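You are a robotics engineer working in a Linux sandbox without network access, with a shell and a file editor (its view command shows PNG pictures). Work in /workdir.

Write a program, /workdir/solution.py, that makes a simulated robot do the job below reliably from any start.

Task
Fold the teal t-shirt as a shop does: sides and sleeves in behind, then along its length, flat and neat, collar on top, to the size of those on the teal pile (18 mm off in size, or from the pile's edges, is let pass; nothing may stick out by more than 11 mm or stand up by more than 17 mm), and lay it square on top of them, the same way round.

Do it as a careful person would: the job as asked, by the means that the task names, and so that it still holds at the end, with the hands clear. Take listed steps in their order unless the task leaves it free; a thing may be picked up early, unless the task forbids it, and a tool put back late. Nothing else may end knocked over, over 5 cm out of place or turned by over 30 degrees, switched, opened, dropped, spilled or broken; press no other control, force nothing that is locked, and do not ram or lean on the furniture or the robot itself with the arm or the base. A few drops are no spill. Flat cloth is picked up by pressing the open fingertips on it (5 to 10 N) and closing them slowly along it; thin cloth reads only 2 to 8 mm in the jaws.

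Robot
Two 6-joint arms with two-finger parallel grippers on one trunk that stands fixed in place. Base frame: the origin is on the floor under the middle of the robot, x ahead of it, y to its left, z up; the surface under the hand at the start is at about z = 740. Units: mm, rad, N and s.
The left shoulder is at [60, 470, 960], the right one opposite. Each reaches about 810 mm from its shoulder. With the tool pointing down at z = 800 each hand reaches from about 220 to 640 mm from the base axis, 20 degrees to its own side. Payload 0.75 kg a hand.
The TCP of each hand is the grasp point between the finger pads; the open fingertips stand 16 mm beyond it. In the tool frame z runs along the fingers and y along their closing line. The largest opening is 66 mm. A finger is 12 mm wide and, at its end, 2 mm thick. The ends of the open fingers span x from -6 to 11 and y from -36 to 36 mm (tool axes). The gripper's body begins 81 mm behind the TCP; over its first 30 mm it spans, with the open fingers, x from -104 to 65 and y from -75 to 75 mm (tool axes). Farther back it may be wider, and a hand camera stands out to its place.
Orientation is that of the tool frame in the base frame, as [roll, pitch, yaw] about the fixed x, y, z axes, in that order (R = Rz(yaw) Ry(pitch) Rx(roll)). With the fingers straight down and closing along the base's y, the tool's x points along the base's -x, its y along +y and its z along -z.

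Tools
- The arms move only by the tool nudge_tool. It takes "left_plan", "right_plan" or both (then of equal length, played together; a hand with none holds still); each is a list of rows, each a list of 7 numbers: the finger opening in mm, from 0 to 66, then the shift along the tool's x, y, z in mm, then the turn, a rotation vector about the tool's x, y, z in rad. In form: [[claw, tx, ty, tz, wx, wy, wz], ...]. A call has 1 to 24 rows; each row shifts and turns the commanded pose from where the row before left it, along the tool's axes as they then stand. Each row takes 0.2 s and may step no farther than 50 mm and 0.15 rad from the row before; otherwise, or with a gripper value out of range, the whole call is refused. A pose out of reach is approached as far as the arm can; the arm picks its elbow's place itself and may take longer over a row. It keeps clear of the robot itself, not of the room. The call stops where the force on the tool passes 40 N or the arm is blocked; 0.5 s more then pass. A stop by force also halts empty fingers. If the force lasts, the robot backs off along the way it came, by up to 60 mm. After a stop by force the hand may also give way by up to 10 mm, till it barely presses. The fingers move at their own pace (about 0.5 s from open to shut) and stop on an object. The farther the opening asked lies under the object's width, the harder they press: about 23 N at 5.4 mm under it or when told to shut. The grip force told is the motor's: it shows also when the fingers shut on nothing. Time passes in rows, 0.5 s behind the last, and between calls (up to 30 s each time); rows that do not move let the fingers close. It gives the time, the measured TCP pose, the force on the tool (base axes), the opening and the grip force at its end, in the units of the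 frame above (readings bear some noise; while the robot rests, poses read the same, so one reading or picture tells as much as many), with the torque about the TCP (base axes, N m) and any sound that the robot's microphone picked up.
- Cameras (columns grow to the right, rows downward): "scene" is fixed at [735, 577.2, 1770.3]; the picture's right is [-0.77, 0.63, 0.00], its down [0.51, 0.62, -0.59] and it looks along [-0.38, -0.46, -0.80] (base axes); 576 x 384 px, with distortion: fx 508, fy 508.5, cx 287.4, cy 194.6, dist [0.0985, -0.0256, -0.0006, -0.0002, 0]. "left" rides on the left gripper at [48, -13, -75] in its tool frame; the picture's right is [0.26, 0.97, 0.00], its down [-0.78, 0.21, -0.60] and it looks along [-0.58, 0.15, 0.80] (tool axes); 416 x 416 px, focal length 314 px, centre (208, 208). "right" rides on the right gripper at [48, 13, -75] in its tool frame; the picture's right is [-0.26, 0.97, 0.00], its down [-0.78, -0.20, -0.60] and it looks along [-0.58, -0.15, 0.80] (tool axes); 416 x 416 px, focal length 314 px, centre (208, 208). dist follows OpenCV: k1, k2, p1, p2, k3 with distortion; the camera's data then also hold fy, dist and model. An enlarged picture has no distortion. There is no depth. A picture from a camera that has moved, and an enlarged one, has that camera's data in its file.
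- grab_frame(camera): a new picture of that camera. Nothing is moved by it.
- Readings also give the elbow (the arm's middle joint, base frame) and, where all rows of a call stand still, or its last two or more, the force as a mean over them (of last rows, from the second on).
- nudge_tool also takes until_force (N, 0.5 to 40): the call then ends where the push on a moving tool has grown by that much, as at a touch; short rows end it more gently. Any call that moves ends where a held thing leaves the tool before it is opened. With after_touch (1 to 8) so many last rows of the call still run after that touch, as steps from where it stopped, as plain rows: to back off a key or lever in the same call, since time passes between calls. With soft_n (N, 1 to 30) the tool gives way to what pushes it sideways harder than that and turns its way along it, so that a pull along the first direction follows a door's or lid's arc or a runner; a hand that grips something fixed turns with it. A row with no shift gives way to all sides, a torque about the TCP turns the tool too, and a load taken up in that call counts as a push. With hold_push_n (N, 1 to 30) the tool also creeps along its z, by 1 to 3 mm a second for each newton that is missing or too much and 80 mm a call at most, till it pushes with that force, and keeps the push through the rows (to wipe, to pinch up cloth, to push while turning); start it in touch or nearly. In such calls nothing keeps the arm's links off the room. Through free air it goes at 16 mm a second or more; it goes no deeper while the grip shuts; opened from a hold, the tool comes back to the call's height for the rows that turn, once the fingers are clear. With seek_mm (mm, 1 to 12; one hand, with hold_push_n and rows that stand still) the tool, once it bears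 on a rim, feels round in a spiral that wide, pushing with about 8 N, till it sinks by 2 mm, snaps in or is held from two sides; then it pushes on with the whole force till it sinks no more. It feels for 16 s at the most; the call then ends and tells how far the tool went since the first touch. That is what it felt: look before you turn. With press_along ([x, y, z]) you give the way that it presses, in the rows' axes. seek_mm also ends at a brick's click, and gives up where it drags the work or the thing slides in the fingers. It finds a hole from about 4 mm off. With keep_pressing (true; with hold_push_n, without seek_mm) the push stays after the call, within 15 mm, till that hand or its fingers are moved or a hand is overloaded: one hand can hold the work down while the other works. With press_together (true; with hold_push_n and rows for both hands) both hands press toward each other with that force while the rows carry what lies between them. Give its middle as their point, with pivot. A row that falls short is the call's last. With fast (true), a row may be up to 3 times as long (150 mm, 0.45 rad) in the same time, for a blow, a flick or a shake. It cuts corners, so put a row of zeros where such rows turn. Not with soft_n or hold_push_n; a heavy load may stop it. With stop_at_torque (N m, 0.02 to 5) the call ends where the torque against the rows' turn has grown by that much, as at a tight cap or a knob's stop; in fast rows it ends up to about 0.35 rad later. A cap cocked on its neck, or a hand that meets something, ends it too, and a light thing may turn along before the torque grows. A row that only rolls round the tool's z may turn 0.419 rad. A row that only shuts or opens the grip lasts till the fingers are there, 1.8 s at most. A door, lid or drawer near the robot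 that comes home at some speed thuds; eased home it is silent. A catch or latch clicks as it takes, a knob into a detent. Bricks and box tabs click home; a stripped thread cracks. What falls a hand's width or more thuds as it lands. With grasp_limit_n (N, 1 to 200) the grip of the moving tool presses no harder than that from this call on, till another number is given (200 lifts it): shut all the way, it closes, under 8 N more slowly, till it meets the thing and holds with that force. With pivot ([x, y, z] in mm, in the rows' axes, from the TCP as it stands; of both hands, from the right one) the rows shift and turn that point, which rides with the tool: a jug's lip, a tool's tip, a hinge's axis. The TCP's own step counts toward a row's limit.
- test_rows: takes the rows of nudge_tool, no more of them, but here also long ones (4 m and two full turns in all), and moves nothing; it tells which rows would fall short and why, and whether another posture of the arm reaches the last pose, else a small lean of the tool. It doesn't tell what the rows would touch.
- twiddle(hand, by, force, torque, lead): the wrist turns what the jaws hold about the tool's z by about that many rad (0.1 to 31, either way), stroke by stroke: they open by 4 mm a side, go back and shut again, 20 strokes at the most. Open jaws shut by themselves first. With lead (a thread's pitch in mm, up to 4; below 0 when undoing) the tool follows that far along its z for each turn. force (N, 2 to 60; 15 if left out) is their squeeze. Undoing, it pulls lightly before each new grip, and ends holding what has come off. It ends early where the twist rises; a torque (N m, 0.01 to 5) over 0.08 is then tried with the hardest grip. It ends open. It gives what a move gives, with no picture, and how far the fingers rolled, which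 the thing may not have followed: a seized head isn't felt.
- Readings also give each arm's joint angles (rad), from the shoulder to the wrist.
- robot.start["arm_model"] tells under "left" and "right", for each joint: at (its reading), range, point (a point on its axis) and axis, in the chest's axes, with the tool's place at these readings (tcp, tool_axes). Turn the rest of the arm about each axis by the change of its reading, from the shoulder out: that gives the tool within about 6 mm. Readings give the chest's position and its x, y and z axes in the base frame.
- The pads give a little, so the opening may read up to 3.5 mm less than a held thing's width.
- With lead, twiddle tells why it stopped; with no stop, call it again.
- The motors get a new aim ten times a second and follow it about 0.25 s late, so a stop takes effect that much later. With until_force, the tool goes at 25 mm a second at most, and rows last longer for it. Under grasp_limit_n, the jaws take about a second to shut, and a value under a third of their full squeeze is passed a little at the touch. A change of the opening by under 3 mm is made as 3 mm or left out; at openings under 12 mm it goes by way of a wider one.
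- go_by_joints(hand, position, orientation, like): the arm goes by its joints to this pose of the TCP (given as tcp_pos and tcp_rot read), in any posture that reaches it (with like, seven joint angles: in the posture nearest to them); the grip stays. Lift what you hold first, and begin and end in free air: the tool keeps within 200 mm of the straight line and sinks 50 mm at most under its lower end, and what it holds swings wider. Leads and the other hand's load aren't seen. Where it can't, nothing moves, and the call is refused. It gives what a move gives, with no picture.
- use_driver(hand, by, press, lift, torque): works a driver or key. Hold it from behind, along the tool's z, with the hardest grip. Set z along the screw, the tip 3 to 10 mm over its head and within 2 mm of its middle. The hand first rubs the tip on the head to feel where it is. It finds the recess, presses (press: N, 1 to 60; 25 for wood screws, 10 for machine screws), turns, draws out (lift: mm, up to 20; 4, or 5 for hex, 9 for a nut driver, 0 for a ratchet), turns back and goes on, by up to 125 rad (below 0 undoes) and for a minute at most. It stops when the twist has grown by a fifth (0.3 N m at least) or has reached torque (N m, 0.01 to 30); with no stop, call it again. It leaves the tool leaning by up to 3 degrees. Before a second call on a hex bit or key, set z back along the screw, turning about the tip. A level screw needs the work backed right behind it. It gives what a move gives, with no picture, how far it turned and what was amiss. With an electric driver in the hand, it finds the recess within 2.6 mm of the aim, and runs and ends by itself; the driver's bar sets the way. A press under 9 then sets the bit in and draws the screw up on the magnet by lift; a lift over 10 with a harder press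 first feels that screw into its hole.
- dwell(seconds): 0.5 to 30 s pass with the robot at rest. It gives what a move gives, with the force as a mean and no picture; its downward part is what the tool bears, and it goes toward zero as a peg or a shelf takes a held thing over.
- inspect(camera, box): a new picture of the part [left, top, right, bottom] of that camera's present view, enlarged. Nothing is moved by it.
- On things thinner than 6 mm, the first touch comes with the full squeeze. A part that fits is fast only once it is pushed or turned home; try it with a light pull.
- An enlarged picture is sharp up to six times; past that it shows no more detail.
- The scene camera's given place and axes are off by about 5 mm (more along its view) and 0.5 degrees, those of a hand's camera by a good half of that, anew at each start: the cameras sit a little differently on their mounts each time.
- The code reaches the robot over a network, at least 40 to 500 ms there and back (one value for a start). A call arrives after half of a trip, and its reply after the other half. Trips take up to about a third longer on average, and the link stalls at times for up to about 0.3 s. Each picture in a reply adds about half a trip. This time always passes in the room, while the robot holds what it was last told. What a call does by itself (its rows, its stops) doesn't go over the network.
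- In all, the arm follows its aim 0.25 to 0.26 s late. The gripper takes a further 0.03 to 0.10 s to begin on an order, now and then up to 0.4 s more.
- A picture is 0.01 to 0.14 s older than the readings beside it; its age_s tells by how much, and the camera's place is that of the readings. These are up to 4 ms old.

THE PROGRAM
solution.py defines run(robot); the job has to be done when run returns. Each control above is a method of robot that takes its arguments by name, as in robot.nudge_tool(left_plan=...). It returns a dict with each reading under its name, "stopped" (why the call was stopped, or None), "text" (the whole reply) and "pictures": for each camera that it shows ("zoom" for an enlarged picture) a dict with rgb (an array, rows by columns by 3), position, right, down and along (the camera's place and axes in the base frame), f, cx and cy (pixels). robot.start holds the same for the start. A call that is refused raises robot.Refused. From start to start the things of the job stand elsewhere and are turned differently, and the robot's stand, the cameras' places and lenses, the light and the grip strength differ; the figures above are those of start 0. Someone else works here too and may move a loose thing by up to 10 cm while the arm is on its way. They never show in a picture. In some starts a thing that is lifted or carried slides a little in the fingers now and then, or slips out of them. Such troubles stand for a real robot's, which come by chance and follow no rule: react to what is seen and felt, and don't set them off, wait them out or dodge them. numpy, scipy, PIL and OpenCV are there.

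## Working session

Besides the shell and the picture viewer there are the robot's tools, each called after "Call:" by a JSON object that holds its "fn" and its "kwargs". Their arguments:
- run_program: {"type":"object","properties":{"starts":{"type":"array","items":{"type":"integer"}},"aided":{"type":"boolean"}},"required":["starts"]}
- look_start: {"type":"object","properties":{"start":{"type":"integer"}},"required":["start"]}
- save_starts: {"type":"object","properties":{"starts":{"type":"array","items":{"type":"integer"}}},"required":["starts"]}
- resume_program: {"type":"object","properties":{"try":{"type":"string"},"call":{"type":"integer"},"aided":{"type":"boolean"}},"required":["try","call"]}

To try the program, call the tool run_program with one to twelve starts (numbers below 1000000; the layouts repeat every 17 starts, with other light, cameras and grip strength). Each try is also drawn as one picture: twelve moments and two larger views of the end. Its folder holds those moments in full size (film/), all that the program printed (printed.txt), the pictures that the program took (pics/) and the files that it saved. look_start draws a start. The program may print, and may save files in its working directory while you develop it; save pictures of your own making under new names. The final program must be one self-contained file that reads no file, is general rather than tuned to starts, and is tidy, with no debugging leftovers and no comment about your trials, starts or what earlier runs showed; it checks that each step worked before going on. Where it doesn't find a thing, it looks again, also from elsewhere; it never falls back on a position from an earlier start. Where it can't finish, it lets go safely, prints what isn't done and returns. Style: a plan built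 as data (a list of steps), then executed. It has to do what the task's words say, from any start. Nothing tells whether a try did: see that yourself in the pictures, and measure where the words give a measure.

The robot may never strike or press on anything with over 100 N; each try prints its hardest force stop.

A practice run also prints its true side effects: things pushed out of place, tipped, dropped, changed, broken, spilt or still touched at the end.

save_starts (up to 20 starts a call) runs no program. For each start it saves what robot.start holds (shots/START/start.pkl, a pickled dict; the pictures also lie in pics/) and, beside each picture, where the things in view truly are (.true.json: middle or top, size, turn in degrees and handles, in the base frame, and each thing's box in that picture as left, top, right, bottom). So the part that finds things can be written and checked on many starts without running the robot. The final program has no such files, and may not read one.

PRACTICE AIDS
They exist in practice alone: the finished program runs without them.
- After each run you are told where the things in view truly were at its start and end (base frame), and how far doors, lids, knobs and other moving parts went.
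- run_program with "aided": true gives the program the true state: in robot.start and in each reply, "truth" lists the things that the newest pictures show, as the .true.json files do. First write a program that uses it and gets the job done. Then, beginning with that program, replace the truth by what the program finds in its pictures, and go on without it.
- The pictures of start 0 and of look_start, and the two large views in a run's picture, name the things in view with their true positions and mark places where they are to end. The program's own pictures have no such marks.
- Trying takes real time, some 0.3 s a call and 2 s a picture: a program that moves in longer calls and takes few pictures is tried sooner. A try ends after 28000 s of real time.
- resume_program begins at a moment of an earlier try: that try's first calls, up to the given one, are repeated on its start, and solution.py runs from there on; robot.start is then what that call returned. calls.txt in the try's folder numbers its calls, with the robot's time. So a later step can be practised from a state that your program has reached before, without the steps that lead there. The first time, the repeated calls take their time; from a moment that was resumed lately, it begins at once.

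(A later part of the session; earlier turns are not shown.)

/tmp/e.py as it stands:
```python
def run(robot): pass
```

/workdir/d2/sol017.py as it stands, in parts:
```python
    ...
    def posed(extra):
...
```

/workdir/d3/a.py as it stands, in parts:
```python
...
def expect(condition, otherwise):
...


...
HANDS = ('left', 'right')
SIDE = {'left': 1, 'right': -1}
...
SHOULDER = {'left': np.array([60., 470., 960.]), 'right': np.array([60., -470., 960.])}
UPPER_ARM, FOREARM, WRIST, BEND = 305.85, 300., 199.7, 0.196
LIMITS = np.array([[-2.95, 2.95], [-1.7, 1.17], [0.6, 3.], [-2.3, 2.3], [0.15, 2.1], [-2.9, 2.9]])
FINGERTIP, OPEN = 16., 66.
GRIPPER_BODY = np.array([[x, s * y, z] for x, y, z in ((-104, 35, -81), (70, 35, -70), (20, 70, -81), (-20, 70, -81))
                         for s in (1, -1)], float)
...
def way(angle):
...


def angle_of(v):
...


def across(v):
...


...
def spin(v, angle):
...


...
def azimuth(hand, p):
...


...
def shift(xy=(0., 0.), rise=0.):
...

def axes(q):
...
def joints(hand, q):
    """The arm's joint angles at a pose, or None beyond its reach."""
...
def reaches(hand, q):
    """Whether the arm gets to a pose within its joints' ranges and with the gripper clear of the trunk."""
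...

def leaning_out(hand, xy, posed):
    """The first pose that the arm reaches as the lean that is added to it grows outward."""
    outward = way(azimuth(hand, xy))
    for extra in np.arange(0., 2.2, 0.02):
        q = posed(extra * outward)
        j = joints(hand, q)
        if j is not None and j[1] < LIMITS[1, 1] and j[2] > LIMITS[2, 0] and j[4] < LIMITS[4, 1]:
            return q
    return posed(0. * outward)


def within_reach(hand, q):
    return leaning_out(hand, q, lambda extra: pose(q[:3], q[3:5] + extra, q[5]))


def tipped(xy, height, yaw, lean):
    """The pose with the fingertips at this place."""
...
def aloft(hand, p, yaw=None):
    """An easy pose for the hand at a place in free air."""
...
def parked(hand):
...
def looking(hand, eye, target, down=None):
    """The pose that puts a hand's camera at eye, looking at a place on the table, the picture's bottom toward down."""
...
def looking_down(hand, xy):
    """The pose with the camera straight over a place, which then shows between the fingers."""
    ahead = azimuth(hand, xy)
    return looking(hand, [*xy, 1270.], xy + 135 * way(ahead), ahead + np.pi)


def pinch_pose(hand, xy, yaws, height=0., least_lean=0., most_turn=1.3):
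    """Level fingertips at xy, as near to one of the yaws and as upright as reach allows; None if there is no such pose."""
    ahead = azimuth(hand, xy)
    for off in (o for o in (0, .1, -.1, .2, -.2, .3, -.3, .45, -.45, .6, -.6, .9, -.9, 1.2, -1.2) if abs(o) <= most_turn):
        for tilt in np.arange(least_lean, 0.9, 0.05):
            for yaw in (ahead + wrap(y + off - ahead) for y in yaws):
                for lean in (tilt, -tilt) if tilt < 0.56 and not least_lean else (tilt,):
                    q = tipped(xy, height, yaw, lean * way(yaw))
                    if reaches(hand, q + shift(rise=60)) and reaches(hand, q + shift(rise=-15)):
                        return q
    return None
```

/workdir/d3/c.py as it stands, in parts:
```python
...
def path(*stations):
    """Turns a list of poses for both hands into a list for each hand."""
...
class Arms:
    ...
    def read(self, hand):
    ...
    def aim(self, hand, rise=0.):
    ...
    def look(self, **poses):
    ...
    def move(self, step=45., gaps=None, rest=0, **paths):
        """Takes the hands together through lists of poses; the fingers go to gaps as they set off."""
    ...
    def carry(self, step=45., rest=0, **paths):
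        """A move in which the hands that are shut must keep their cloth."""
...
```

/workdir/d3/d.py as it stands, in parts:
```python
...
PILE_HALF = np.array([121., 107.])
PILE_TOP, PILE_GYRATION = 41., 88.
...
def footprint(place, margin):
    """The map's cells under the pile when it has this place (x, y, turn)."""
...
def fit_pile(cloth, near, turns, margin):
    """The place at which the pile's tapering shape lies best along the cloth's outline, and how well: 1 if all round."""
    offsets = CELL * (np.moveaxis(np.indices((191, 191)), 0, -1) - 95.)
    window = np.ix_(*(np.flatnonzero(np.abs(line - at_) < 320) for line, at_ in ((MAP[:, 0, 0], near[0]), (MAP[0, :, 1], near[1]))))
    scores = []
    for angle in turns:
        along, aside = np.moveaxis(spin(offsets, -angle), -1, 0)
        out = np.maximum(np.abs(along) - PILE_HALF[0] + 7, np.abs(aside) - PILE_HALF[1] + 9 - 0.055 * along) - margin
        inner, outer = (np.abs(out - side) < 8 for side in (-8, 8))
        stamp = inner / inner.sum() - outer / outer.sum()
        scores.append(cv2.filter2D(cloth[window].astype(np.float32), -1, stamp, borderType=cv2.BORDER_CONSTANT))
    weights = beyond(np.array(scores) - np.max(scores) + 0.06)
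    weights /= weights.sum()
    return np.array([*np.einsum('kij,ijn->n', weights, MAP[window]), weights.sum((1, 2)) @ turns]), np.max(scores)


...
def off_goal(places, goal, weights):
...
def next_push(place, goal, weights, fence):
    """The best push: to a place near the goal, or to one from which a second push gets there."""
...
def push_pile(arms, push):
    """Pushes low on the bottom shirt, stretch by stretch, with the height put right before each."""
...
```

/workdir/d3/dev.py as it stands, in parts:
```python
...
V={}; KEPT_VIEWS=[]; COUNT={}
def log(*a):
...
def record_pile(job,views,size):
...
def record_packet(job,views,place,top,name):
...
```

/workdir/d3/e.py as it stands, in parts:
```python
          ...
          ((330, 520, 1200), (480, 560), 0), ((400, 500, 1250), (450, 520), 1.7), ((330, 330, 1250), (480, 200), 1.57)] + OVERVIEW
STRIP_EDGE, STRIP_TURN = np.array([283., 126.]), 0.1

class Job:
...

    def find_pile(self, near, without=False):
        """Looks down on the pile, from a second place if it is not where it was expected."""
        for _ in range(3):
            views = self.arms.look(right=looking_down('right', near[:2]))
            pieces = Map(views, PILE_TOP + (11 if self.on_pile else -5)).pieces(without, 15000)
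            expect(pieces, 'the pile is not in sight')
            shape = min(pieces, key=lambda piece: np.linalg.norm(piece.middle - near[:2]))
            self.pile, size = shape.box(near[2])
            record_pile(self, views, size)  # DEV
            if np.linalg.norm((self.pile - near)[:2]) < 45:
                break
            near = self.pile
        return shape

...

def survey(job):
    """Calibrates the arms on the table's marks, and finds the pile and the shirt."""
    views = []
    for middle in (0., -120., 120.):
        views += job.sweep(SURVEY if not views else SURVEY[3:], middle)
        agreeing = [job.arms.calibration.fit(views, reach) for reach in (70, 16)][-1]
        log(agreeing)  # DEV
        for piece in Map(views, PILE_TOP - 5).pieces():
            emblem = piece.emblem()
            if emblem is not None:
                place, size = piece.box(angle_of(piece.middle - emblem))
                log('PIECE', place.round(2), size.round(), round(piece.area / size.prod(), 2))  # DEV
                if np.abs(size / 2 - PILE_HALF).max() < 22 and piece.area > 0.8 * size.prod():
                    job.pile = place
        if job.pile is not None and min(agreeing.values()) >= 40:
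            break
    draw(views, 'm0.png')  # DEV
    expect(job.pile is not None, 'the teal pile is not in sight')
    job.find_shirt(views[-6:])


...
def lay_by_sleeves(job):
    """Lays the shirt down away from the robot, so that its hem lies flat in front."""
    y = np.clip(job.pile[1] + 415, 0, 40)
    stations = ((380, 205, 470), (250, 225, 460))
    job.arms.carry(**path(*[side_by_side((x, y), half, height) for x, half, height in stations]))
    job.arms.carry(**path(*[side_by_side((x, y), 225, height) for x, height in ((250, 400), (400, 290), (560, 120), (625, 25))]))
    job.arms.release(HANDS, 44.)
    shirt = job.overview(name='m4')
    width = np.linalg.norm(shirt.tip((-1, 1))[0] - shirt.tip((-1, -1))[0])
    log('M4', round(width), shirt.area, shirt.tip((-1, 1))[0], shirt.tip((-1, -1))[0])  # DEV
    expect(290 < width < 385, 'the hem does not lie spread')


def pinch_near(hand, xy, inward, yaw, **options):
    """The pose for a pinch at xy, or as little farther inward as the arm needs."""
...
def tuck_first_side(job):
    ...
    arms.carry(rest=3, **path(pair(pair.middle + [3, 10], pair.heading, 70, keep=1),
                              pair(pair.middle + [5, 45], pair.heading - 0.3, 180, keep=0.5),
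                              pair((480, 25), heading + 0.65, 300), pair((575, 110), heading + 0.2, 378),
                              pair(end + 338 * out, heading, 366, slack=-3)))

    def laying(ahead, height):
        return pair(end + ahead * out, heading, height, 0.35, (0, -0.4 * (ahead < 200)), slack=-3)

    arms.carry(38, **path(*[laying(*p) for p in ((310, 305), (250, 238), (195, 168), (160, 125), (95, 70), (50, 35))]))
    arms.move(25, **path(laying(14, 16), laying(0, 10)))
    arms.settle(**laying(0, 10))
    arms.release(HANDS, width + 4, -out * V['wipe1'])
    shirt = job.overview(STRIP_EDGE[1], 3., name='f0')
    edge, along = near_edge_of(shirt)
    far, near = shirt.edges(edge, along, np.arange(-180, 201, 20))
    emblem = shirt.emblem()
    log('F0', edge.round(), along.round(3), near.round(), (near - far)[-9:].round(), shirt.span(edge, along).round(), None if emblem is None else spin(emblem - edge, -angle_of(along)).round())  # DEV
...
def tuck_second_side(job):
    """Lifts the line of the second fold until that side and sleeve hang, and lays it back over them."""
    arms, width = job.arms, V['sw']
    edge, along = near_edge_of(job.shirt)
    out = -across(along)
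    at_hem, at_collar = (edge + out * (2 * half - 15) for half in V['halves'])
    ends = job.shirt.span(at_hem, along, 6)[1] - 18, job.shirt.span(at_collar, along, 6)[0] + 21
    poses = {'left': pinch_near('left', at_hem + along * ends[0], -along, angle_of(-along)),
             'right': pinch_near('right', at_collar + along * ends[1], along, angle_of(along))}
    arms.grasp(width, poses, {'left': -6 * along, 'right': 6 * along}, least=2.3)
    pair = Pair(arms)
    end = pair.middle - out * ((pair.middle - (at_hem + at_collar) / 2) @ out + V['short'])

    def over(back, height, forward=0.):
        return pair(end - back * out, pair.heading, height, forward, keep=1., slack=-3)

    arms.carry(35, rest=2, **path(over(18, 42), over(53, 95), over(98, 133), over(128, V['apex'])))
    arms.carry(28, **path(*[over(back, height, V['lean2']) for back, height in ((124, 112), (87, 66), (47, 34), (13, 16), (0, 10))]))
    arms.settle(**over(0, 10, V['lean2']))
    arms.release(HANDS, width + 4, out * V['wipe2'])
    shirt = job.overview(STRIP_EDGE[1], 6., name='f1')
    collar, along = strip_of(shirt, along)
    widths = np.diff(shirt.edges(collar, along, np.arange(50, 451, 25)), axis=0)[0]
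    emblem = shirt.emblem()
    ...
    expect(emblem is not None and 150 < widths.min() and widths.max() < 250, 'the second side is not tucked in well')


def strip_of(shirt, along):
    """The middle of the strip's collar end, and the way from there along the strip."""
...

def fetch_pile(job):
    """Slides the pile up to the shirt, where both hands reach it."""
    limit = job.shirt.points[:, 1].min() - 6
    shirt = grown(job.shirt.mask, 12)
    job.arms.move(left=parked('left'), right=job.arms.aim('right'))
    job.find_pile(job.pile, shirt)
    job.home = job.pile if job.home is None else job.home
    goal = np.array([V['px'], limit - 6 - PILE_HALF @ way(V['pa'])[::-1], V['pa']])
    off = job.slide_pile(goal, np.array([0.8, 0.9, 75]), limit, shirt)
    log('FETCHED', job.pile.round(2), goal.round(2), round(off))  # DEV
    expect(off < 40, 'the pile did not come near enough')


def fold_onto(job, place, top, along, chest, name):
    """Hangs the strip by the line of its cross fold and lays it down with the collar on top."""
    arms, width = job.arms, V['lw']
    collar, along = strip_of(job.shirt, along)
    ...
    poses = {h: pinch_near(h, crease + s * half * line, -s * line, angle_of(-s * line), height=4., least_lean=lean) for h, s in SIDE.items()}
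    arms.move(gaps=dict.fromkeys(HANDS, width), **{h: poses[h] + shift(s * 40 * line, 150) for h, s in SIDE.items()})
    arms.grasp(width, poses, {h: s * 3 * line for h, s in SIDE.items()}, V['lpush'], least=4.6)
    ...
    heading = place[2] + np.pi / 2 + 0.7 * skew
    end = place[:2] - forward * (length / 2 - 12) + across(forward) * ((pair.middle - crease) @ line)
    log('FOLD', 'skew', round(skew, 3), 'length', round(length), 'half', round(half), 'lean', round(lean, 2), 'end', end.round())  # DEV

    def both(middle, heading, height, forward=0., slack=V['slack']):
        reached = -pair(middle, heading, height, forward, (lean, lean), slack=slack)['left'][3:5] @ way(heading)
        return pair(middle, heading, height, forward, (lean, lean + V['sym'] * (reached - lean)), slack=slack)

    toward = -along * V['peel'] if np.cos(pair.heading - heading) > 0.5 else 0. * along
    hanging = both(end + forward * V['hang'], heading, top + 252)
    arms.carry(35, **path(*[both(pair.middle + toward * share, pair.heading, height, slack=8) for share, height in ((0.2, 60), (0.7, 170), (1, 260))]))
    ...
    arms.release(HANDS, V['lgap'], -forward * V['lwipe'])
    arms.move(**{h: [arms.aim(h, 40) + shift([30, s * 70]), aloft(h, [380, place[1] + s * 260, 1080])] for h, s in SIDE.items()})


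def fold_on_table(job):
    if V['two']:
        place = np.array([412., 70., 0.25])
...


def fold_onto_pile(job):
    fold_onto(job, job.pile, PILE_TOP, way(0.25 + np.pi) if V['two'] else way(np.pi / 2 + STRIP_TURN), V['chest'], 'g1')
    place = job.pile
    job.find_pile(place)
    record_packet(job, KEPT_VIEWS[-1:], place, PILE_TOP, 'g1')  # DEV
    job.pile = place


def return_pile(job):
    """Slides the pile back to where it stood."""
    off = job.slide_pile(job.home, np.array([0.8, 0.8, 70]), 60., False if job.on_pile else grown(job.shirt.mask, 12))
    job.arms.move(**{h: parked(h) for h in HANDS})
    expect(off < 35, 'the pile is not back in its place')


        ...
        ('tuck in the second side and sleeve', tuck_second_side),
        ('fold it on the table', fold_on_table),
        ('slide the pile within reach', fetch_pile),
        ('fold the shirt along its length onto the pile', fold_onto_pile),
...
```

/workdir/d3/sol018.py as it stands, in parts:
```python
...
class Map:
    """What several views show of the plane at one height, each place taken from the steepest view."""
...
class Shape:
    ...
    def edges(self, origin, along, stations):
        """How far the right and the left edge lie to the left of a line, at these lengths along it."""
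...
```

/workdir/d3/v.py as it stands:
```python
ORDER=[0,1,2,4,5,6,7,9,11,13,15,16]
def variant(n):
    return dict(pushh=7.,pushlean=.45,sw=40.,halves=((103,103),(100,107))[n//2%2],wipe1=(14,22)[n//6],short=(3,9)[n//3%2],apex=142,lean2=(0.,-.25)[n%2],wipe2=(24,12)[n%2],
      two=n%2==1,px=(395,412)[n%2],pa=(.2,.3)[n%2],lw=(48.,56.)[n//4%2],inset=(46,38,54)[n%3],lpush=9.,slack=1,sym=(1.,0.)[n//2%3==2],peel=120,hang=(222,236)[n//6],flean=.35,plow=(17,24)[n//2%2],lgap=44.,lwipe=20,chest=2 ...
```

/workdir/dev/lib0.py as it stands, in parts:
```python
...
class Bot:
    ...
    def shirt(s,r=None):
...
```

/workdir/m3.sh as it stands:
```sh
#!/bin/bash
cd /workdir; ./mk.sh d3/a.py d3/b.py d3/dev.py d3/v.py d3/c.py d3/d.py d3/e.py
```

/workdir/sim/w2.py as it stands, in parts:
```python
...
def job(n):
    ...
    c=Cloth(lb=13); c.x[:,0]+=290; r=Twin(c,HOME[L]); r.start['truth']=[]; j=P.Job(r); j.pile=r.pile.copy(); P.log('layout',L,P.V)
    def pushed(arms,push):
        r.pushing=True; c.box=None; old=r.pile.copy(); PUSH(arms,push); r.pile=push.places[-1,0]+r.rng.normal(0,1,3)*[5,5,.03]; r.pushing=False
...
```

```bash
cd /workdir; python3 - <<'E'
def sub(fn,a,b,n=1):
    s=open(fn).read(); assert s.count(a)>=1,(fn,a); open(fn,'w').write(s.replace(a,b) if n==0 else s.replace(a,b,n))
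def between(fn,a,b,new):
    s=open(fn).read(); i=s.index(a); j=s.index(b,i); open(fn,'w').write(s[:i]+new+s[j:])
sub('d3/a.py','''    ahead = azimuth(hand, xy)
    return looking(hand, [*xy, 1270.]''','''    ahead = azimuth(hand, xy) - 0.15 * SIDE[hand]
    return looking(hand, [*xy, 1270.]''')
sub('d3/d.py','spin(offsets, -angle), -1, 0)','spin(offsets, 0.025 - angle), -1, 0)')
e='d3/e.py'
sub(e,'np.array([283., 126.]), 0.1','np.array([280., 92.]), 0.12')
between(e,'    def find_pile(self','def survey(job)','''    def find_pile(self, near, turned=0.):
        """Looks down on the pile, again if it is not where it was expected; it may have turned less than meant."""
        for _ in range(3):
            views = self.arms.look(right=looking_down('right', near[:2]))
            pieces = Map(views, PILE_TOP + (11 if self.on_pile else -5)).pieces(least=15000)
            expect(pieces, 'the pile is not in sight')
            turns = near[2] + np.arange(min(-turned, 0) - 0.3, max(-turned, 0) + 0.3, 0.025)
            self.pile, fit = fit_pile(np.any([piece.mask for piece in pieces], 0), near, turns, 7 * self.on_pile)
            record_pile(self, views, fit)  # DEV
            if np.linalg.norm((self.pile - near)[:2]) < 45:
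                break
            near, turned = self.pile, 0.
        expect(fit > 0.3, 'the pile is not in sight')
        return views

    def slide_pile(self, goal, weights, fence):
        for count in range(6):
            off = off_goal(self.pile, goal, weights)[0]
            if off < 15 + 2 * count:
                break
            push, cost = next_push(self.pile, goal, weights, fence)
            log('PUSH', self.pile.round(2), goal.round(2), round(off), 'cost', round(cost), push.places[-1, 0].round(2))  # DEV
            if off < 30 and cost > 1.5 * off - 8:
                break
            push_pile(self.arms, push)
            self.find_pile(push.places[-1, 0], push.places[-1, 0, 2] - self.pile[2])
        return off_goal(self.pile, goal, weights)[0]


''')
sub(e,"expect(290 < width < 385, 'the hem","expect(290 < width < 385 and shirt.area > 103000, 'the hem")
sub(e,'''        return pair(end + ahead * out, heading, height, 0.35, (0, -0.4 * (ahead < 200)), slack=-3)
''','''        poses = [pair(end + ahead * out, heading, height, forward, (0, -0.4 * (ahead < 200)), slack=-3)
                 for forward in (min(0.35, ahead / 300), V['rlean'])]
        return {hand: both[hand] for hand, both in zip(HANDS, poses)}
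''')
sub(e,"over(back, height, V['lean2'])","over(back, height)")
sub(e,"over(0, 10, V['lean2'])","over(0, 10)")
sub(e,'''    def over(back, height, forward=0.):
        return pair(end - back * out, pair.heading, height, forward, keep=1., slack=-3)''','''    def over(back, height):
        return pair(end - back * out, pair.heading, height, keep=1., slack=-3)''')
between(e,'def fetch_pile(job)','def fold_onto(job','''def fetch_pile(job):
    """Slides the pile up to the strip's collar, where both hands reach it."""
    collar, along = strip_of(job.shirt, way(np.pi / 2 + STRIP_TURN))
    job.arms.move(left=parked('left'), right=job.arms.aim('right'))
    job.find_pile(job.pile)
    job.home = job.pile if job.home is None else job.home
    beside, line = collar - along * (PILE_HALF[1] + 19), across(along)
    goal = np.append(beside + line * (V['px'] - beside[0]) / line[0], V['pa'])
    off = job.slide_pile(goal, np.array([0.9, 0.9, 75]), (collar, along))
    log('FETCHED', job.pile.round(2), goal.round(2), round(off))  # DEV
    expect(off < 40, 'the pile did not come near enough')
    if ((footprint(job.pile, 0) & job.shirt.mask).sum() > 20):
        log('TOUCH')  # DEV


''')
between(e,'def fold_onto(job','    arms.move(gaps=dict.fromkeys(HANDS, width), **{h: poses[h]','''def fold_onto_pile(job):
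    """Hangs the strip by the line of its cross fold and lays it on the pile with the collar on top."""
    arms, width, place, top, chest, name = job.arms, V['lw'], job.pile, PILE_TOP, V['chest'], 'g1'
    collar, along = strip_of(job.shirt, way(np.pi / 2 + STRIP_TURN))
    line = -across(along)
    right, left = job.shirt.edges(collar, along, chest + np.arange(-40, 1, 10)).mean(1)
    crease, half = collar + along * chest - line * (right + left) / 2, V['half']
    lean = np.arccos((half - 22) / 142) - 0.75
    poses = {h: pinch_near(h, crease + s * half * line, -s * line, angle_of(-s * line) + V['loff'] * (s > 0), height=4., least_lean=lean)
             for h, s in SIDE.items()}
''')
sub(e,'(length / 2 - 12)','(length / 2 - 20)')
between(e,'def fold_on_table(job)','def return_pile(job)','')
sub(e,'''aloft(h, [380, place[1] + s * 260, 1080])] for h, s in SIDE.items()})
''','''aloft(h, [380, place[1] + s * 260, 1080])] for h, s in SIDE.items()})
    views = job.find_pile(place)
    record_packet(job, views, place, PILE_TOP, 'g1')  # DEV
    job.seen_off, job.pile = job.pile - place, place
''')
between(e,"    off = job.slide_pile(job.home","    job.arms.move(**{h: parked(h) for h in HANDS})","    off = job.slide_pile(job.home, np.array([0.8, 0.8, 60]), (np.array([0., 60.]), way(np.pi / 2)))\n")
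sub(e,"        ('fold it on the table', fold_on_table),\n","")
open('d3/v.py','w').write('''ORDER=[0,1,2,4,5,6,7,9,11,13,15,16]
def variant(n):
    return dict(sw=40.,halves=((104,99),(107,102),(103,103))[n%3],wipe1=16,rlean=.35,short=(3,-3)[n//6],apex=142,wipe2=24,px=388,pa=.22,lw=48.,half=(46,56)[n%2],loff=(.3,.15)[n//2%2],lpush=9.,slack=1,sym=1.,peel=120,hang=236,flean=.35,plow=17,lgap=44.,lwipe=20,chest=243)
''')
E
./m3.sh; sed -i 's/def pushed(arms,push):/def pushed(arms,push):/' sim/w2.py; cd sim; time python3 w2.py 0,1,2,3 2>&1 | cut -c1-220; grep -h "TAKE\|FOLD\|PUSH\|FETCH\|TILT\|PACKET\|^F1\|TOUCH" ../runs/tw_start{0,1,2,4}/log.txt | cut -c1-200
```

```text
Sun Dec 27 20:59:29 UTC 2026
1 1 lay_by_hem 44
tuck_first_side 79
tuck_second_side 110
fetch_pile 145
  t 159 HANDS brk brk 33
  t 162 HANDS brk brk 19
  t 172 BEAM left cam 12 [ 242.49 -243.64  808.29    0.11   -0.91   -1.28]
fold_onto_pile 184
return_pile 208
0 0 lay_by_hem 44
tuck_first_side 79
tuck_second_side 110
fetch_pile 170
  t 183 HANDS brk brk 33
  t 186 HANDS brk brk 16
  t 190 UNREACH left [ 496.43 -180.48 1056.84    0.58   -1.24   -1.33] None
  t 193 UNREACH left [ 492.71 -196.36 1038.07    0.3    -0.68   -1.24] None
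  t 194 JUMP left [ 484.45 -197.37 1024.04    0.75   -1.24   -1.24] [-0.93  1.    0.58 -1.19  0.21  1.43] [-1.    1.08  0.49 -0.25  0.13  0.46]
  t 198 UNREACH left [ 286.27 -253.31  818.81    0.12   -0.84   -1.24] None
  t 201 PILE left tips [ 256.9  -263.24  810.06   -0.07   -0.71   -1.24]
  t 201 PILE right tips [ 294.7  -373.4   810.06   -0.5     0.52    1.9 ]
  t 202 JUMP left [ 254.98 -263.78  850.06    0.06   -1.2    -1.24] [-1.24  1.19  0.65 -0.85  0.36  0.66] [-1.24  1.15  0.78 -1.47  0.26  1.29]
fold_onto_pile 213
  t 239 JUMP right [ 366.26 -504.66  769.99    0.3    -0.     -0.  ] [-0.26  0.22  2.55  0.86  0.14 -1.21] [-0.14  0.25  2.49  0.36  0.12 -0.49]
return_pile 255
2 2 lay_by_hem 44
tuck_first_side 79
tuck_second_side 110
fetch_pile 148
  t 161 HANDS brk brk 33
  t 162 HANDS brk brk 25
  t 169 JUMP left [ 479.59 -187.58 1024.37    0.68   -1.24   -1.27] [-0.95  1.01  0.61 -1.33  0.17  1.49] [-0.98  0.99  0.64 -0.79  0.13  1.  ]
  t 175 BEAM left rail 12 [ 245.68 -247.03  807.26    0.1    -1.05   -1.27]
  t 175 PILE right tips [ 281.43 -364.61  807.28   -0.46    0.83    1.87]
fold_onto_pile 188
return_pile 239
3 4 lay_by_hem 44
tuck_first_side 79
tuck_second_side 110
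fetch_pile 160
  t 173 HANDS brk brk 32
  t 174 HANDS brk brk 24
  t 182 JUMP left [ 483.91 -183.95 1024.68    0.7    -1.21   -1.25] [-0.95  1.    0.61 -1.03  0.17  1.21] [-0.98  0.99  0.63 -0.51  0.14  0.73]
  t 186 UNREACH left [ 282.3  -245.45  818.37    0.07   -0.8    -1.25] None
  t 187 UNREACH left [ 272.28 -249.58  810.72   -0.11   -0.64   -1.25] None
fold_onto_pile 201
return_pile 250
TAKE left [309. 160.] -1.57 0 [309.   160.   756.     0.    -0.    -1.57]
TAKE right [ 309. -160.] 1.57 0 [ 309.   -160.    756.      0.      0.      1.57]
TAKE left [254. -56.] -0.08 0 [254.79 -56.34 755.98  -0.05   0.    -0.08]
TAKE right [671. -85.] -0.08 12 [647.53 -88.6  750.56   0.79   0.31   0.37]
TAKE left [473. 317.] -1.46 0 [473.1  316.91 756.     0.    -0.    -1.46]
TAKE right [ 511. -103.] 1.68 0 [ 510.54 -103.08  756.     -0.      0.      1.68]
F1 [ 426. -144.] [-0.1  1. ] [184. 189. 186. 185. 185. 182. 182. 183. 183. 185. 185. 185. 187. 191. 197. 201. 206.] [  0. 471.] [161.   7.]
PUSH [ 518.1  -534.09   -0.11] [ 388.   -274.1     0.22] 263 cost 22 [ 460.   -380.      0.84]
PUSH [ 448.87 -381.66    0.83] [ 388.   -274.1     0.22] 120 cost 3 [ 388.   -274.1     0.22]
FETCHED [ 386.35 -285.01    0.27] [ 388.   -274.1     0.22] 11
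TAKE left [445. 102.] -2.75 0 [452.6  108.23 756.73  -0.5   -0.42  -2.45]
TAKE right [354.  93.] 0.1 0 [344.06  91.41 756.73   0.64   0.13   0.2 ]
FOLD skew 0.081 length 244 half 46 lean 0.65 end [ 289. -315.]
TILT -0.3
PACKET g1 [ 386.35 -285.01    0.27] len [-118.  120.] edges [ -96. -101. -104. -110. -114. -114. -113.] [116. 115. 113. 111. 109. 107. 105.] emblem [-27. -17.]
PUSH [ 386.35 -285.01    0.27] [ 518.1  -534.09   -0.11] 227 cost 20 [ 460.   -540.      0.18]
PUSH [ 458.72 -544.05    0.23] [ 518.1  -534.09   -0.11] 52 cost 3 [ 518.1  -534.09   -0.11]
TAKE left [309. 160.] -1.57 0 [309.   160.   756.     0.    -0.    -1.57]
TAKE right [ 309. -160.] 1.57 0 [ 309.   -160.    756.      0.      0.      1.57]
TAKE left [254. -59.] -0.08 0 [254.71 -59.34 755.98  -0.05   0.    -0.08]
TAKE right [669. -88.] -0.08 6 [651.61 -91.94 750.56   0.79   0.31   0.37]
TAKE left [477. 325.] -1.43 0 [476.9  324.96 756.     0.    -0.    -1.43]
TAKE right [526. -92.] 1.71 0 [526.52 -94.17 755.82  -0.02   0.15   1.71]
F1 [ 442. -136.] [-0.14  0.99] [198. 196. 191. 184. 186. 187. 188. 189. 190. 188. 189. 186. 190. 194. 200. 208. 210.] [  0. 469.] [162.   6.]
PUSH [ 455.28 -520.96    0.58] [ 388.   -271.03    0.22] 235 cost 10 [ 388.   -271.03    0.22]
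FETCHED [ 377.99 -280.04    0.25] [ 388.   -271.03    0.22] 12
TAKE left [462. 113.] -2.7 0 [468.83 117.87 757.39  -0.46  -0.35  -2.5 ]
TAKE right [351.  96.] 0.14 0 [342.34  95.22 757.39   0.57   0.08   0.14]
FOLD skew 0.06 length 244 half 56 lean 0.58 end [ 280. -307.]
TILT -0.15
PACKET g1 [ 377.99 -280.04    0.25] len [-118.  121.] edges [ -98. -100. -102. -105. -108. -109. -116.] [116. 115. 112. 110. 108. 107. 105.] emblem [-24. -17.]
PUSH [ 377.99 -280.04    0.25] [ 455.28 -520.96    0.58] 203 cost 7 [ 455.28 -520.96    0.58]
TAKE left [309. 160.] -1.57 0 [309.   160.   756.     0.    -0.    -1.57]
TAKE right [ 309. -160.] 1.57 0 [ 309.   -160.    756.      0.      0.      1.57]
TAKE left [254. -55.] -0.08 0 [254.71 -55.33 755.98  -0.05   0.    -0.08]
TAKE right [668. -89.] -0.08 6 [650.39 -92.84 750.56   0.79   0.31   0.37]
TAKE left [467. 316.] -1.44 0 [467.3  316.09 756.     0.    -0.    -1.44]
TAKE right [521. -95.] 1.7 0 [521.48 -96.83 755.92  -0.01   0.1    1.7 ]
F1 [ 431. -140.] [-0.11  0.99] [202. 206. 201. 194. 189. 188. 190. 192. 191. 192. 190. 189. 187. 191. 194. 199. 202.] [ -0. 467.] [159.  10.]
PUSH [ 415.06 -638.08   -0.39] [ 388.   -271.04    0.22] 334 cost 18 [ 388.   -271.04    0.24]
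FETCHED [ 376.74 -275.85    0.24] [ 388.   -271.04    0.22] 11
TAKE left [449. 107.] -2.88 0 [456.22 113.04 756.73  -0.49  -0.42  -2.43]
TAKE right [357.  97.] 0.11 0 [347.91  94.8  756.73   0.64   0.13   0.21]
FOLD skew 0.081 length 244 half 46 lean 0.65 end [ 278. -302.]
TILT -0.2
PACKET g1 [ 376.74 -275.85    0.24] len [-116.  121.] edges [ -96.  -97.  -98.  -99. -100. -101. -102.] [109. 108. 107. 106. 105. 104. 105.] emblem [-18. -22.]
PUSH [ 376.74 -275.85    0.24] [ 415.06 -638.08   -0.39] 294 cost 19 [ 390.   -720.     -0.18]
PUSH [ 396.96 -720.71   -0.1 ] [ 415.06 -638.08   -0.39] 70 cost 2 [ 415.06 -638.08   -0.39]
TAKE left [309. 160.] -1.57 0 [309.   160.   756.     0.    -0.    -1.57]
TAKE right [ 309. -160.] 1.57 0 [ 309.   -160.    756.      0.      0.      1.57]
TAKE left [254. -56.] -0.08 0 [254.79 -56.34 755.98  -0.05   0.    -0.08]
TAKE right [671. -85.] -0.08 12 [647.53 -88.6  750.56   0.79   0.31   0.37]
TAKE left [473. 317.] -1.46 0 [473.1  316.91 756.     0.    -0.    -1.46]
TAKE right [ 511. -103.] 1.68 0 [ 510.54 -103.08  756.     -0.      0.      1.68]
F1 [ 426. -144.] [-0.1  1. ] [184. 189. 186. 185. 185. 182. 182. 183. 183. 185. 185. 185. 187. 191. 197. 201. 206.] [  0. 471.] [161.   7.]
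PUSH [ 391.3  -683.1     0.55] [ 388.   -274.1     0.22] 369 cost 22 [ 370.   -460.     -0.36]
PUSH [ 358.47 -461.     -0.37] [ 388.   -274.1     0.22] 176 cost 5 [ 388.   -274.1     0.22]
FETCHED [ 386.28 -284.87    0.27] [ 388.   -274.1     0.22] 11
TAKE left [455. 103.] -2.9 0 [461.84 108.58 757.39  -0.44  -0.37  -2.45]
TAKE right [344.  92.] 0.1 0 [334.9   91.51 757.39   0.58   0.05   0.1 ]
FOLD skew 0.063 length 244 half 56 lean 0.58 end [ 289. -315.]
TILT -0.3
PACKET g1 [ 386.28 -284.87    0.27] len [-118.  123.] edges [ -92.  -91.  -99. -104. -104. -114. -115.] [116. 114. 112. 111. 109. 107. 105.] emblem [-27.  -5.]
PUSH [ 386.28 -284.87    0.27] [ 391.3  -683.1     0.55] 319 cost 21 [ 460.   -660.      0.12]
PUSH [ 458.4  -661.74    0.14] [ 391.3  -683.1     0.55] 62 cost 3 [ 391.3  -683.1     0.55]
real	1m35.320s
user	2m54.353s
sys	0m1.781s
```

```bash
cd /workdir; python3 - <<'E'
import sys; sys.path.insert(0,'/workdir'); import solution as P, numpy as np
np.set_printoptions(suppress=True,precision=2)
def ok(h,xy,yaw,l):
    q=P.tipped(xy,4,yaw,l*P.way(yaw)); why=''
    for r in (40,-12):
        qq=q+P.shift(rise=r); j=P.joints(h,qq)
        if j is None: return 'far'
        body=qq[:3]+P.GRIPPER_BODY@P.axes(qq).T; room=np.hypot(np.maximum(body[:,0]-172,0),np.maximum(body[:,2]-830,0)).min()
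        if j[1]>1.19: why+='2'
        if j[2]<.55: why+='e'
        if j[4]<.15 or j[4]>2.1: why+='5'
        if room<12: why+='t'
    return why
for turn in (.12,.2):
 for cx in (385,400):
  for cy in (95,110,125):
    row=[]
    for half in (48,56):
        line=P.way(turn); C=np.array([cx,cy]); best=None
        for oR in np.arange(0,.5,.05):
            lR=[l for l in np.arange(.4,.86,.05) if not ok('right',C-half*line,turn+oR,l)]
            if lR: break
        l=max(lR); ext=142*np.cos(min(l,.75)+.75)+22; lL=np.arccos((2*half-ext-22)/142)-.75
        oL=next((o for o in np.arange(0,.9,.05) if not ok('left',C+half*line,turn+np.pi+o,lL)),9)
        row.append(f'half{half}: R off {oR:.2f} lean {min(lR):.2f}-{l:.2f}  L lean {lL:.2f} off {oL:.2f} ({ok("left",C+half*line,turn+np.pi+oL-.05,lL)})')
    print(turn,cx,cy,*row,sep=' | ')
E
```

```text
0.12 | 385 | 95 | half48: R off 0.00 lean 0.40-0.85  L lean 0.52 off 0.20 (2) | half56: R off 0.00 lean 0.40-0.85  L lean 0.40 off 0.00 (2)
0.12 | 385 | 110 | half48: R off 0.00 lean 0.60-0.75  L lean 0.52 off 0.10 (2) | half56: R off 0.00 lean 0.50-0.85  L lean 0.40 off 0.00 ()
0.12 | 385 | 125 | half48: R off 0.15 lean 0.60-0.85  L lean 0.52 off 0.00 () | half56: R off 0.10 lean 0.65-0.85  L lean 0.40 off 0.00 ()
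0.12 | 400 | 95 | half48: R off 0.00 lean 0.40-0.85  L lean 0.52 off 0.35 (2) | half56: R off 0.00 lean 0.40-0.85  L lean 0.40 off 0.20 (2)
0.12 | 400 | 110 | half48: R off 0.05 lean 0.60-0.85  L lean 0.52 off 0.25 (2) | half56: R off 0.00 lean 0.65-0.75  L lean 0.40 off 0.05 (2)
0.12 | 400 | 125 | half48: R off 0.15 lean 0.70-0.85  L lean 0.52 off 0.15 (2) | half56: R off 0.15 lean 0.60-0.85  L lean 0.40 off 0.00 ()
0.2 | 385 | 95 | half48: R off 0.00 lean 0.40-0.85  L lean 0.52 off 0.05 (2) | half56: R off 0.00 lean 0.40-0.85  L lean 0.40 off 0.00 ()
0.2 | 385 | 110 | half48: R off 0.00 lean 0.40-0.85  L lean 0.52 off 0.00 () | half56: R off 0.00 lean 0.40-0.85  L lean 0.40 off 0.00 ()
0.2 | 385 | 125 | half48: R off 0.00 lean 0.70-0.80  L lean 0.52 off 0.00 () | half56: R off 0.00 lean 0.60-0.85  L lean 0.40 off 0.00 ()
0.2 | 400 | 95 | half48: R off 0.00 lean 0.40-0.85  L lean 0.52 off 0.20 (2) | half56: R off 0.00 lean 0.40-0.85  L lean 0.40 off 0.05 (2)
0.2 | 400 | 110 | half48: R off 0.00 lean 0.50-0.85  L lean 0.52 off 0.10 (2) | half56: R off 0.00 lean 0.45-0.85  L lean 0.40 off 0.00 ()
0.2 | 400 | 125 | half48: R off 0.05 lean 0.65-0.85  L lean 0.52 off 0.00 (2) | half56: R off 0.00 lean 0.70-0.80  L lean 0.40 off 0.00 ()
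```

```bash
cd /workdir; python3 - <<'E'
def sub(fn,a,b,n=1):
    s=open(fn).read(); assert s.count(a)>=1,(fn,a); open(fn,'w').write(s.replace(a,b) if n==0 else s.replace(a,b,n))
def between(fn,a,b,new):
    s=open(fn).read(); i=s.index(a); j=s.index(b,i); open(fn,'w').write(s[:i]+new+s[j:])
a='d3/a.py'; e='d3/e.py'
sub(a,'[0.6, 3.]','[0.57, 3.]'); sub(a,'[-1.7, 1.17]','[-1.7, 1.19]')
sub(a,'reaches(hand, q + shift(rise=60)) and reaches(hand, q + shift(rise=-15))','reaches(hand, q + shift(rise=40)) and reaches(hand, q + shift(rise=-12))')
between(a,'def leaning_out','def within_reach','''def leaning_out(hand, xy, posed):
    """The first pose that the arm reaches as the lean that is added to it grows outward, or else the nearest."""
    outward, tried = way(azimuth(hand, xy)), []
    for extra in np.arange(0., 2.2, 0.02):
        q = posed(extra * outward)
        j = joints(hand, q)
        if j is not None and j[1] < LIMITS[1, 1] and j[2] > LIMITS[2, 0] and j[4] < LIMITS[4, 1]:
            return q
        tried.append(q)
    return min(tried, key=lambda q: np.linalg.norm(q[:3] - WRIST * axes(q)[:, 2] - SHOULDER[hand]))


''')
sub(e,'np.array([280., 92.]), 0.12','np.array([279., 102.]), 0.145')
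between(e,'        poses = [pair(end + ahead * out','    arms.carry(38,','''        return pair(end + ahead * out, heading, height, min(0.35, V['lean1'] + ahead / 300), (0, -0.4 * (ahead < 200)), slack=-3)

''')
between(e,'    lean = np.arccos((half - 22)','    arms.move(gaps=dict.fromkeys(HANDS, width), **{h: poses[h]','''    leans = {'left': np.arccos((2 * half - 58) / 142) - 0.75, 'right': 0.72}
    poses = {h: pinch_near(h, crease + s * half * line, -s * line, angle_of(-s * line) + V['loff'] * (s > 0), height=4., least_lean=leans[h])
             for h, s in SIDE.items()}
    lean = leans['left']
''')
sub(e,"return pair(middle, heading, height, forward, (lean, lean + V['sym'] * (reached - lean)), slack=slack)","return pair(middle, heading, height, forward, (lean, max(reached, leans['right'])), slack=slack)")
sub(e,"    hanging = both(end + forward * V['hang'], heading, top + 252)","""    hang = next((d for d in range(V['hang'], 200, -4) if reaches('left', both(end + forward * d, heading, top + 252)['left'])), 200)
    log('HANG', hang)  # DEV
    hanging = both(end + forward * V['hang'], heading, top + 252)""")
s=open(e).read(); i=s.index("    log('HANG'"); open(e,'w').write(s[:i]+s[i:].replace("V['hang']","hang"))
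sub(e,'(PILE_HALF[1] + 19)','(PILE_HALF[1] + 15)')
sub('d3/v.py','rlean=.35','lean1=(0.,-.15)[n//3%2]'); sub('d3/v.py','half=(46,56)','half=(48,58)'); sub('d3/v.py','loff=(.3,.15)','loff=(.25,.1)')
E
./m3.sh; cd sim; time python3 w2.py 0,1,2,3 2>&1 | cut -c1-220; grep -h "TAKE.*0.[3-9].*0.[0-9]*.*[12]\|FOLD\|FETCH\|TILT\|HANG\|PACKET\|^F1\|TOUCH" ../runs/tw_start{0,1,2,4}/log.txt | grep -v "TAKE right .6" | cut -c1-200; cd ..; python3 g.py tw 0,1,2,4 f1,g1 280 2
```

```text
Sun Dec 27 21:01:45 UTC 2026
1 1 lay_by_hem 44
tuck_first_side 79
tuck_second_side 110
fetch_pile 145
  t 161 HANDS brk brk 32
fold_onto_pile 183
return_pile 207
0 0 lay_by_hem 44
tuck_first_side 79
tuck_second_side 110
fetch_pile 169
  t 185 HANDS brk brk 26
  t 186 HANDS brk brk 33
  t 196 BEAM left cam 10 [ 252.24 -239.39  809.03    0.25   -0.79   -1.25]
fold_onto_pile 208
  t 233 JUMP right [ 365.05 -504.52  769.99    0.3    -0.     -0.  ] [-0.26  0.21  2.56  0.88  0.14 -1.23] [-0.14  0.24  2.49  0.36  0.11 -0.49]
return_pile 249
2 2 lay_by_hem 44
tuck_first_side 78
tuck_second_side 109
fetch_pile 147
  t 162 HANDS brk brk 32
  t 163 HANDS brk brk 25
fold_onto_pile 185
return_pile 211
3 4 lay_by_hem 44
tuck_first_side 79
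tuck_second_side 110
fetch_pile 160
  t 176 HANDS brk brk 32
fold_onto_pile 198
return_pile 237
F1 [ 436. -122.] [-0.15  0.99] [194. 188. 181. 179. 178. 179. 180. 181. 180. 181. 183. 184. 186. 191. 194. 198. 201.] [  0. 471.] [162.   7.]
FETCHED [ 386.19 -263.59    0.28] [ 388.   -252.67    0.22] 11
TAKE left [443. 125.] -2.74 0 [450.37 127.91 757.64  -0.51  -0.21  -2.74]
TAKE right [348. 110.] 0.15 0 [337.51 107.78 756.03   0.7    0.18   0.25]
FOLD skew 0.065 length 243 half 48 lean 0.55 end [ 289. -294.]
HANG 236
TILT 0.0
PACKET g1 [ 386.19 -263.59    0.28] len [-121.  120.] edges [ -95.  -90.  -99. -107. -110. -109. -116.] [117. 115. 113. 110. 109. 107. 105.] emblem [-33. -10.]
TAKE left [240. -71.] -0.07 0 [243.15 -70.8  755.68  -0.2    0.01  -0.07]
F1 [ 442. -121.] [-0.17  0.99] [195. 193. 189. 185. 185. 187. 191. 192. 191. 192. 191. 190. 187. 191. 197. 201. 200.] [ -0. 471.] [162.   9.]
FETCHED [ 377.99 -263.13    0.25] [ 388.   -254.06    0.22] 12
TAKE left [456. 128.] -2.72 0 [461.71 130.49 758.74  -0.37  -0.16  -2.72]
TAKE right [342. 108.] 0.17 0 [331.3  106.54 756.03   0.71   0.12   0.17]
FOLD skew 0.05 length 243 half 58 lean 0.4 end [ 280. -291.]
HANG 236
TILT -0.15
PACKET g1 [ 377.99 -263.13    0.25] len [-119.  120.] edges [-100. -102. -107. -112. -111. -116. -112.] [116. 114. 112. 111. 108. 106. 105.] emblem [-25. -15.]
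TAKE right [530. -73.] 1.75 0 [530.56 -77.46 755.29  -0.05   0.3    1.75]
F1 [ 451. -120.] [-0.17  0.99] [199. 202. 199. 194. 189. 185. 181. 182. 179. 180. 183. 187. 191. 195. 200. 206. 207.] [  0. 471.] [161.  -4.]
FETCHED [ 378.07 -262.69    0.26] [ 388.   -254.47    0.22] 12
TAKE left [458. 128.] -2.87 0 [465.09 131.67 757.64  -0.49  -0.25  -2.67]
TAKE right [363. 112.] 0.17 0 [352.86 108.78 756.03   0.69   0.19   0.27]
FOLD skew 0.066 length 243 half 48 lean 0.55 end [ 281. -292.]
HANG 236
TILT -0.15
PACKET g1 [ 378.07 -262.69    0.26] len [-118.  124.] edges [ -99. -108. -107. -105. -102. -102. -104.] [114. 112. 111. 109. 108. 107. 105.] emblem [-19. -10.]
F1 [ 438. -122.] [-0.15  0.99] [193. 188. 180. 179. 178. 179. 181. 181. 182. 181. 182. 182. 187. 191. 194. 198. 201.] [ -0. 471.] [162.   6.]
FETCHED [ 386.12 -263.33    0.27] [ 388.   -252.64    0.22] 11
TAKE left [454. 127.] -2.89 0 [460.22 128.2  758.74  -0.39  -0.1   -2.89]
TAKE right [340. 109.] 0.15 0 [329.29 106.56 756.03   0.7    0.18   0.25]
FOLD skew 0.051 length 243 half 58 lean 0.4 end [ 289. -294.]
HANG 236
TILT -0.05
PACKET g1 [ 386.12 -263.33    0.27] len [-119.  121.] edges [ -96.  -94.  -96. -105. -113. -115. -107.] [116. 114. 112. 110. 109. 107. 105.] emblem [-27.  -9.]
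real	1m20.298s
user	2m28.608s
sys	0m1.580s
```

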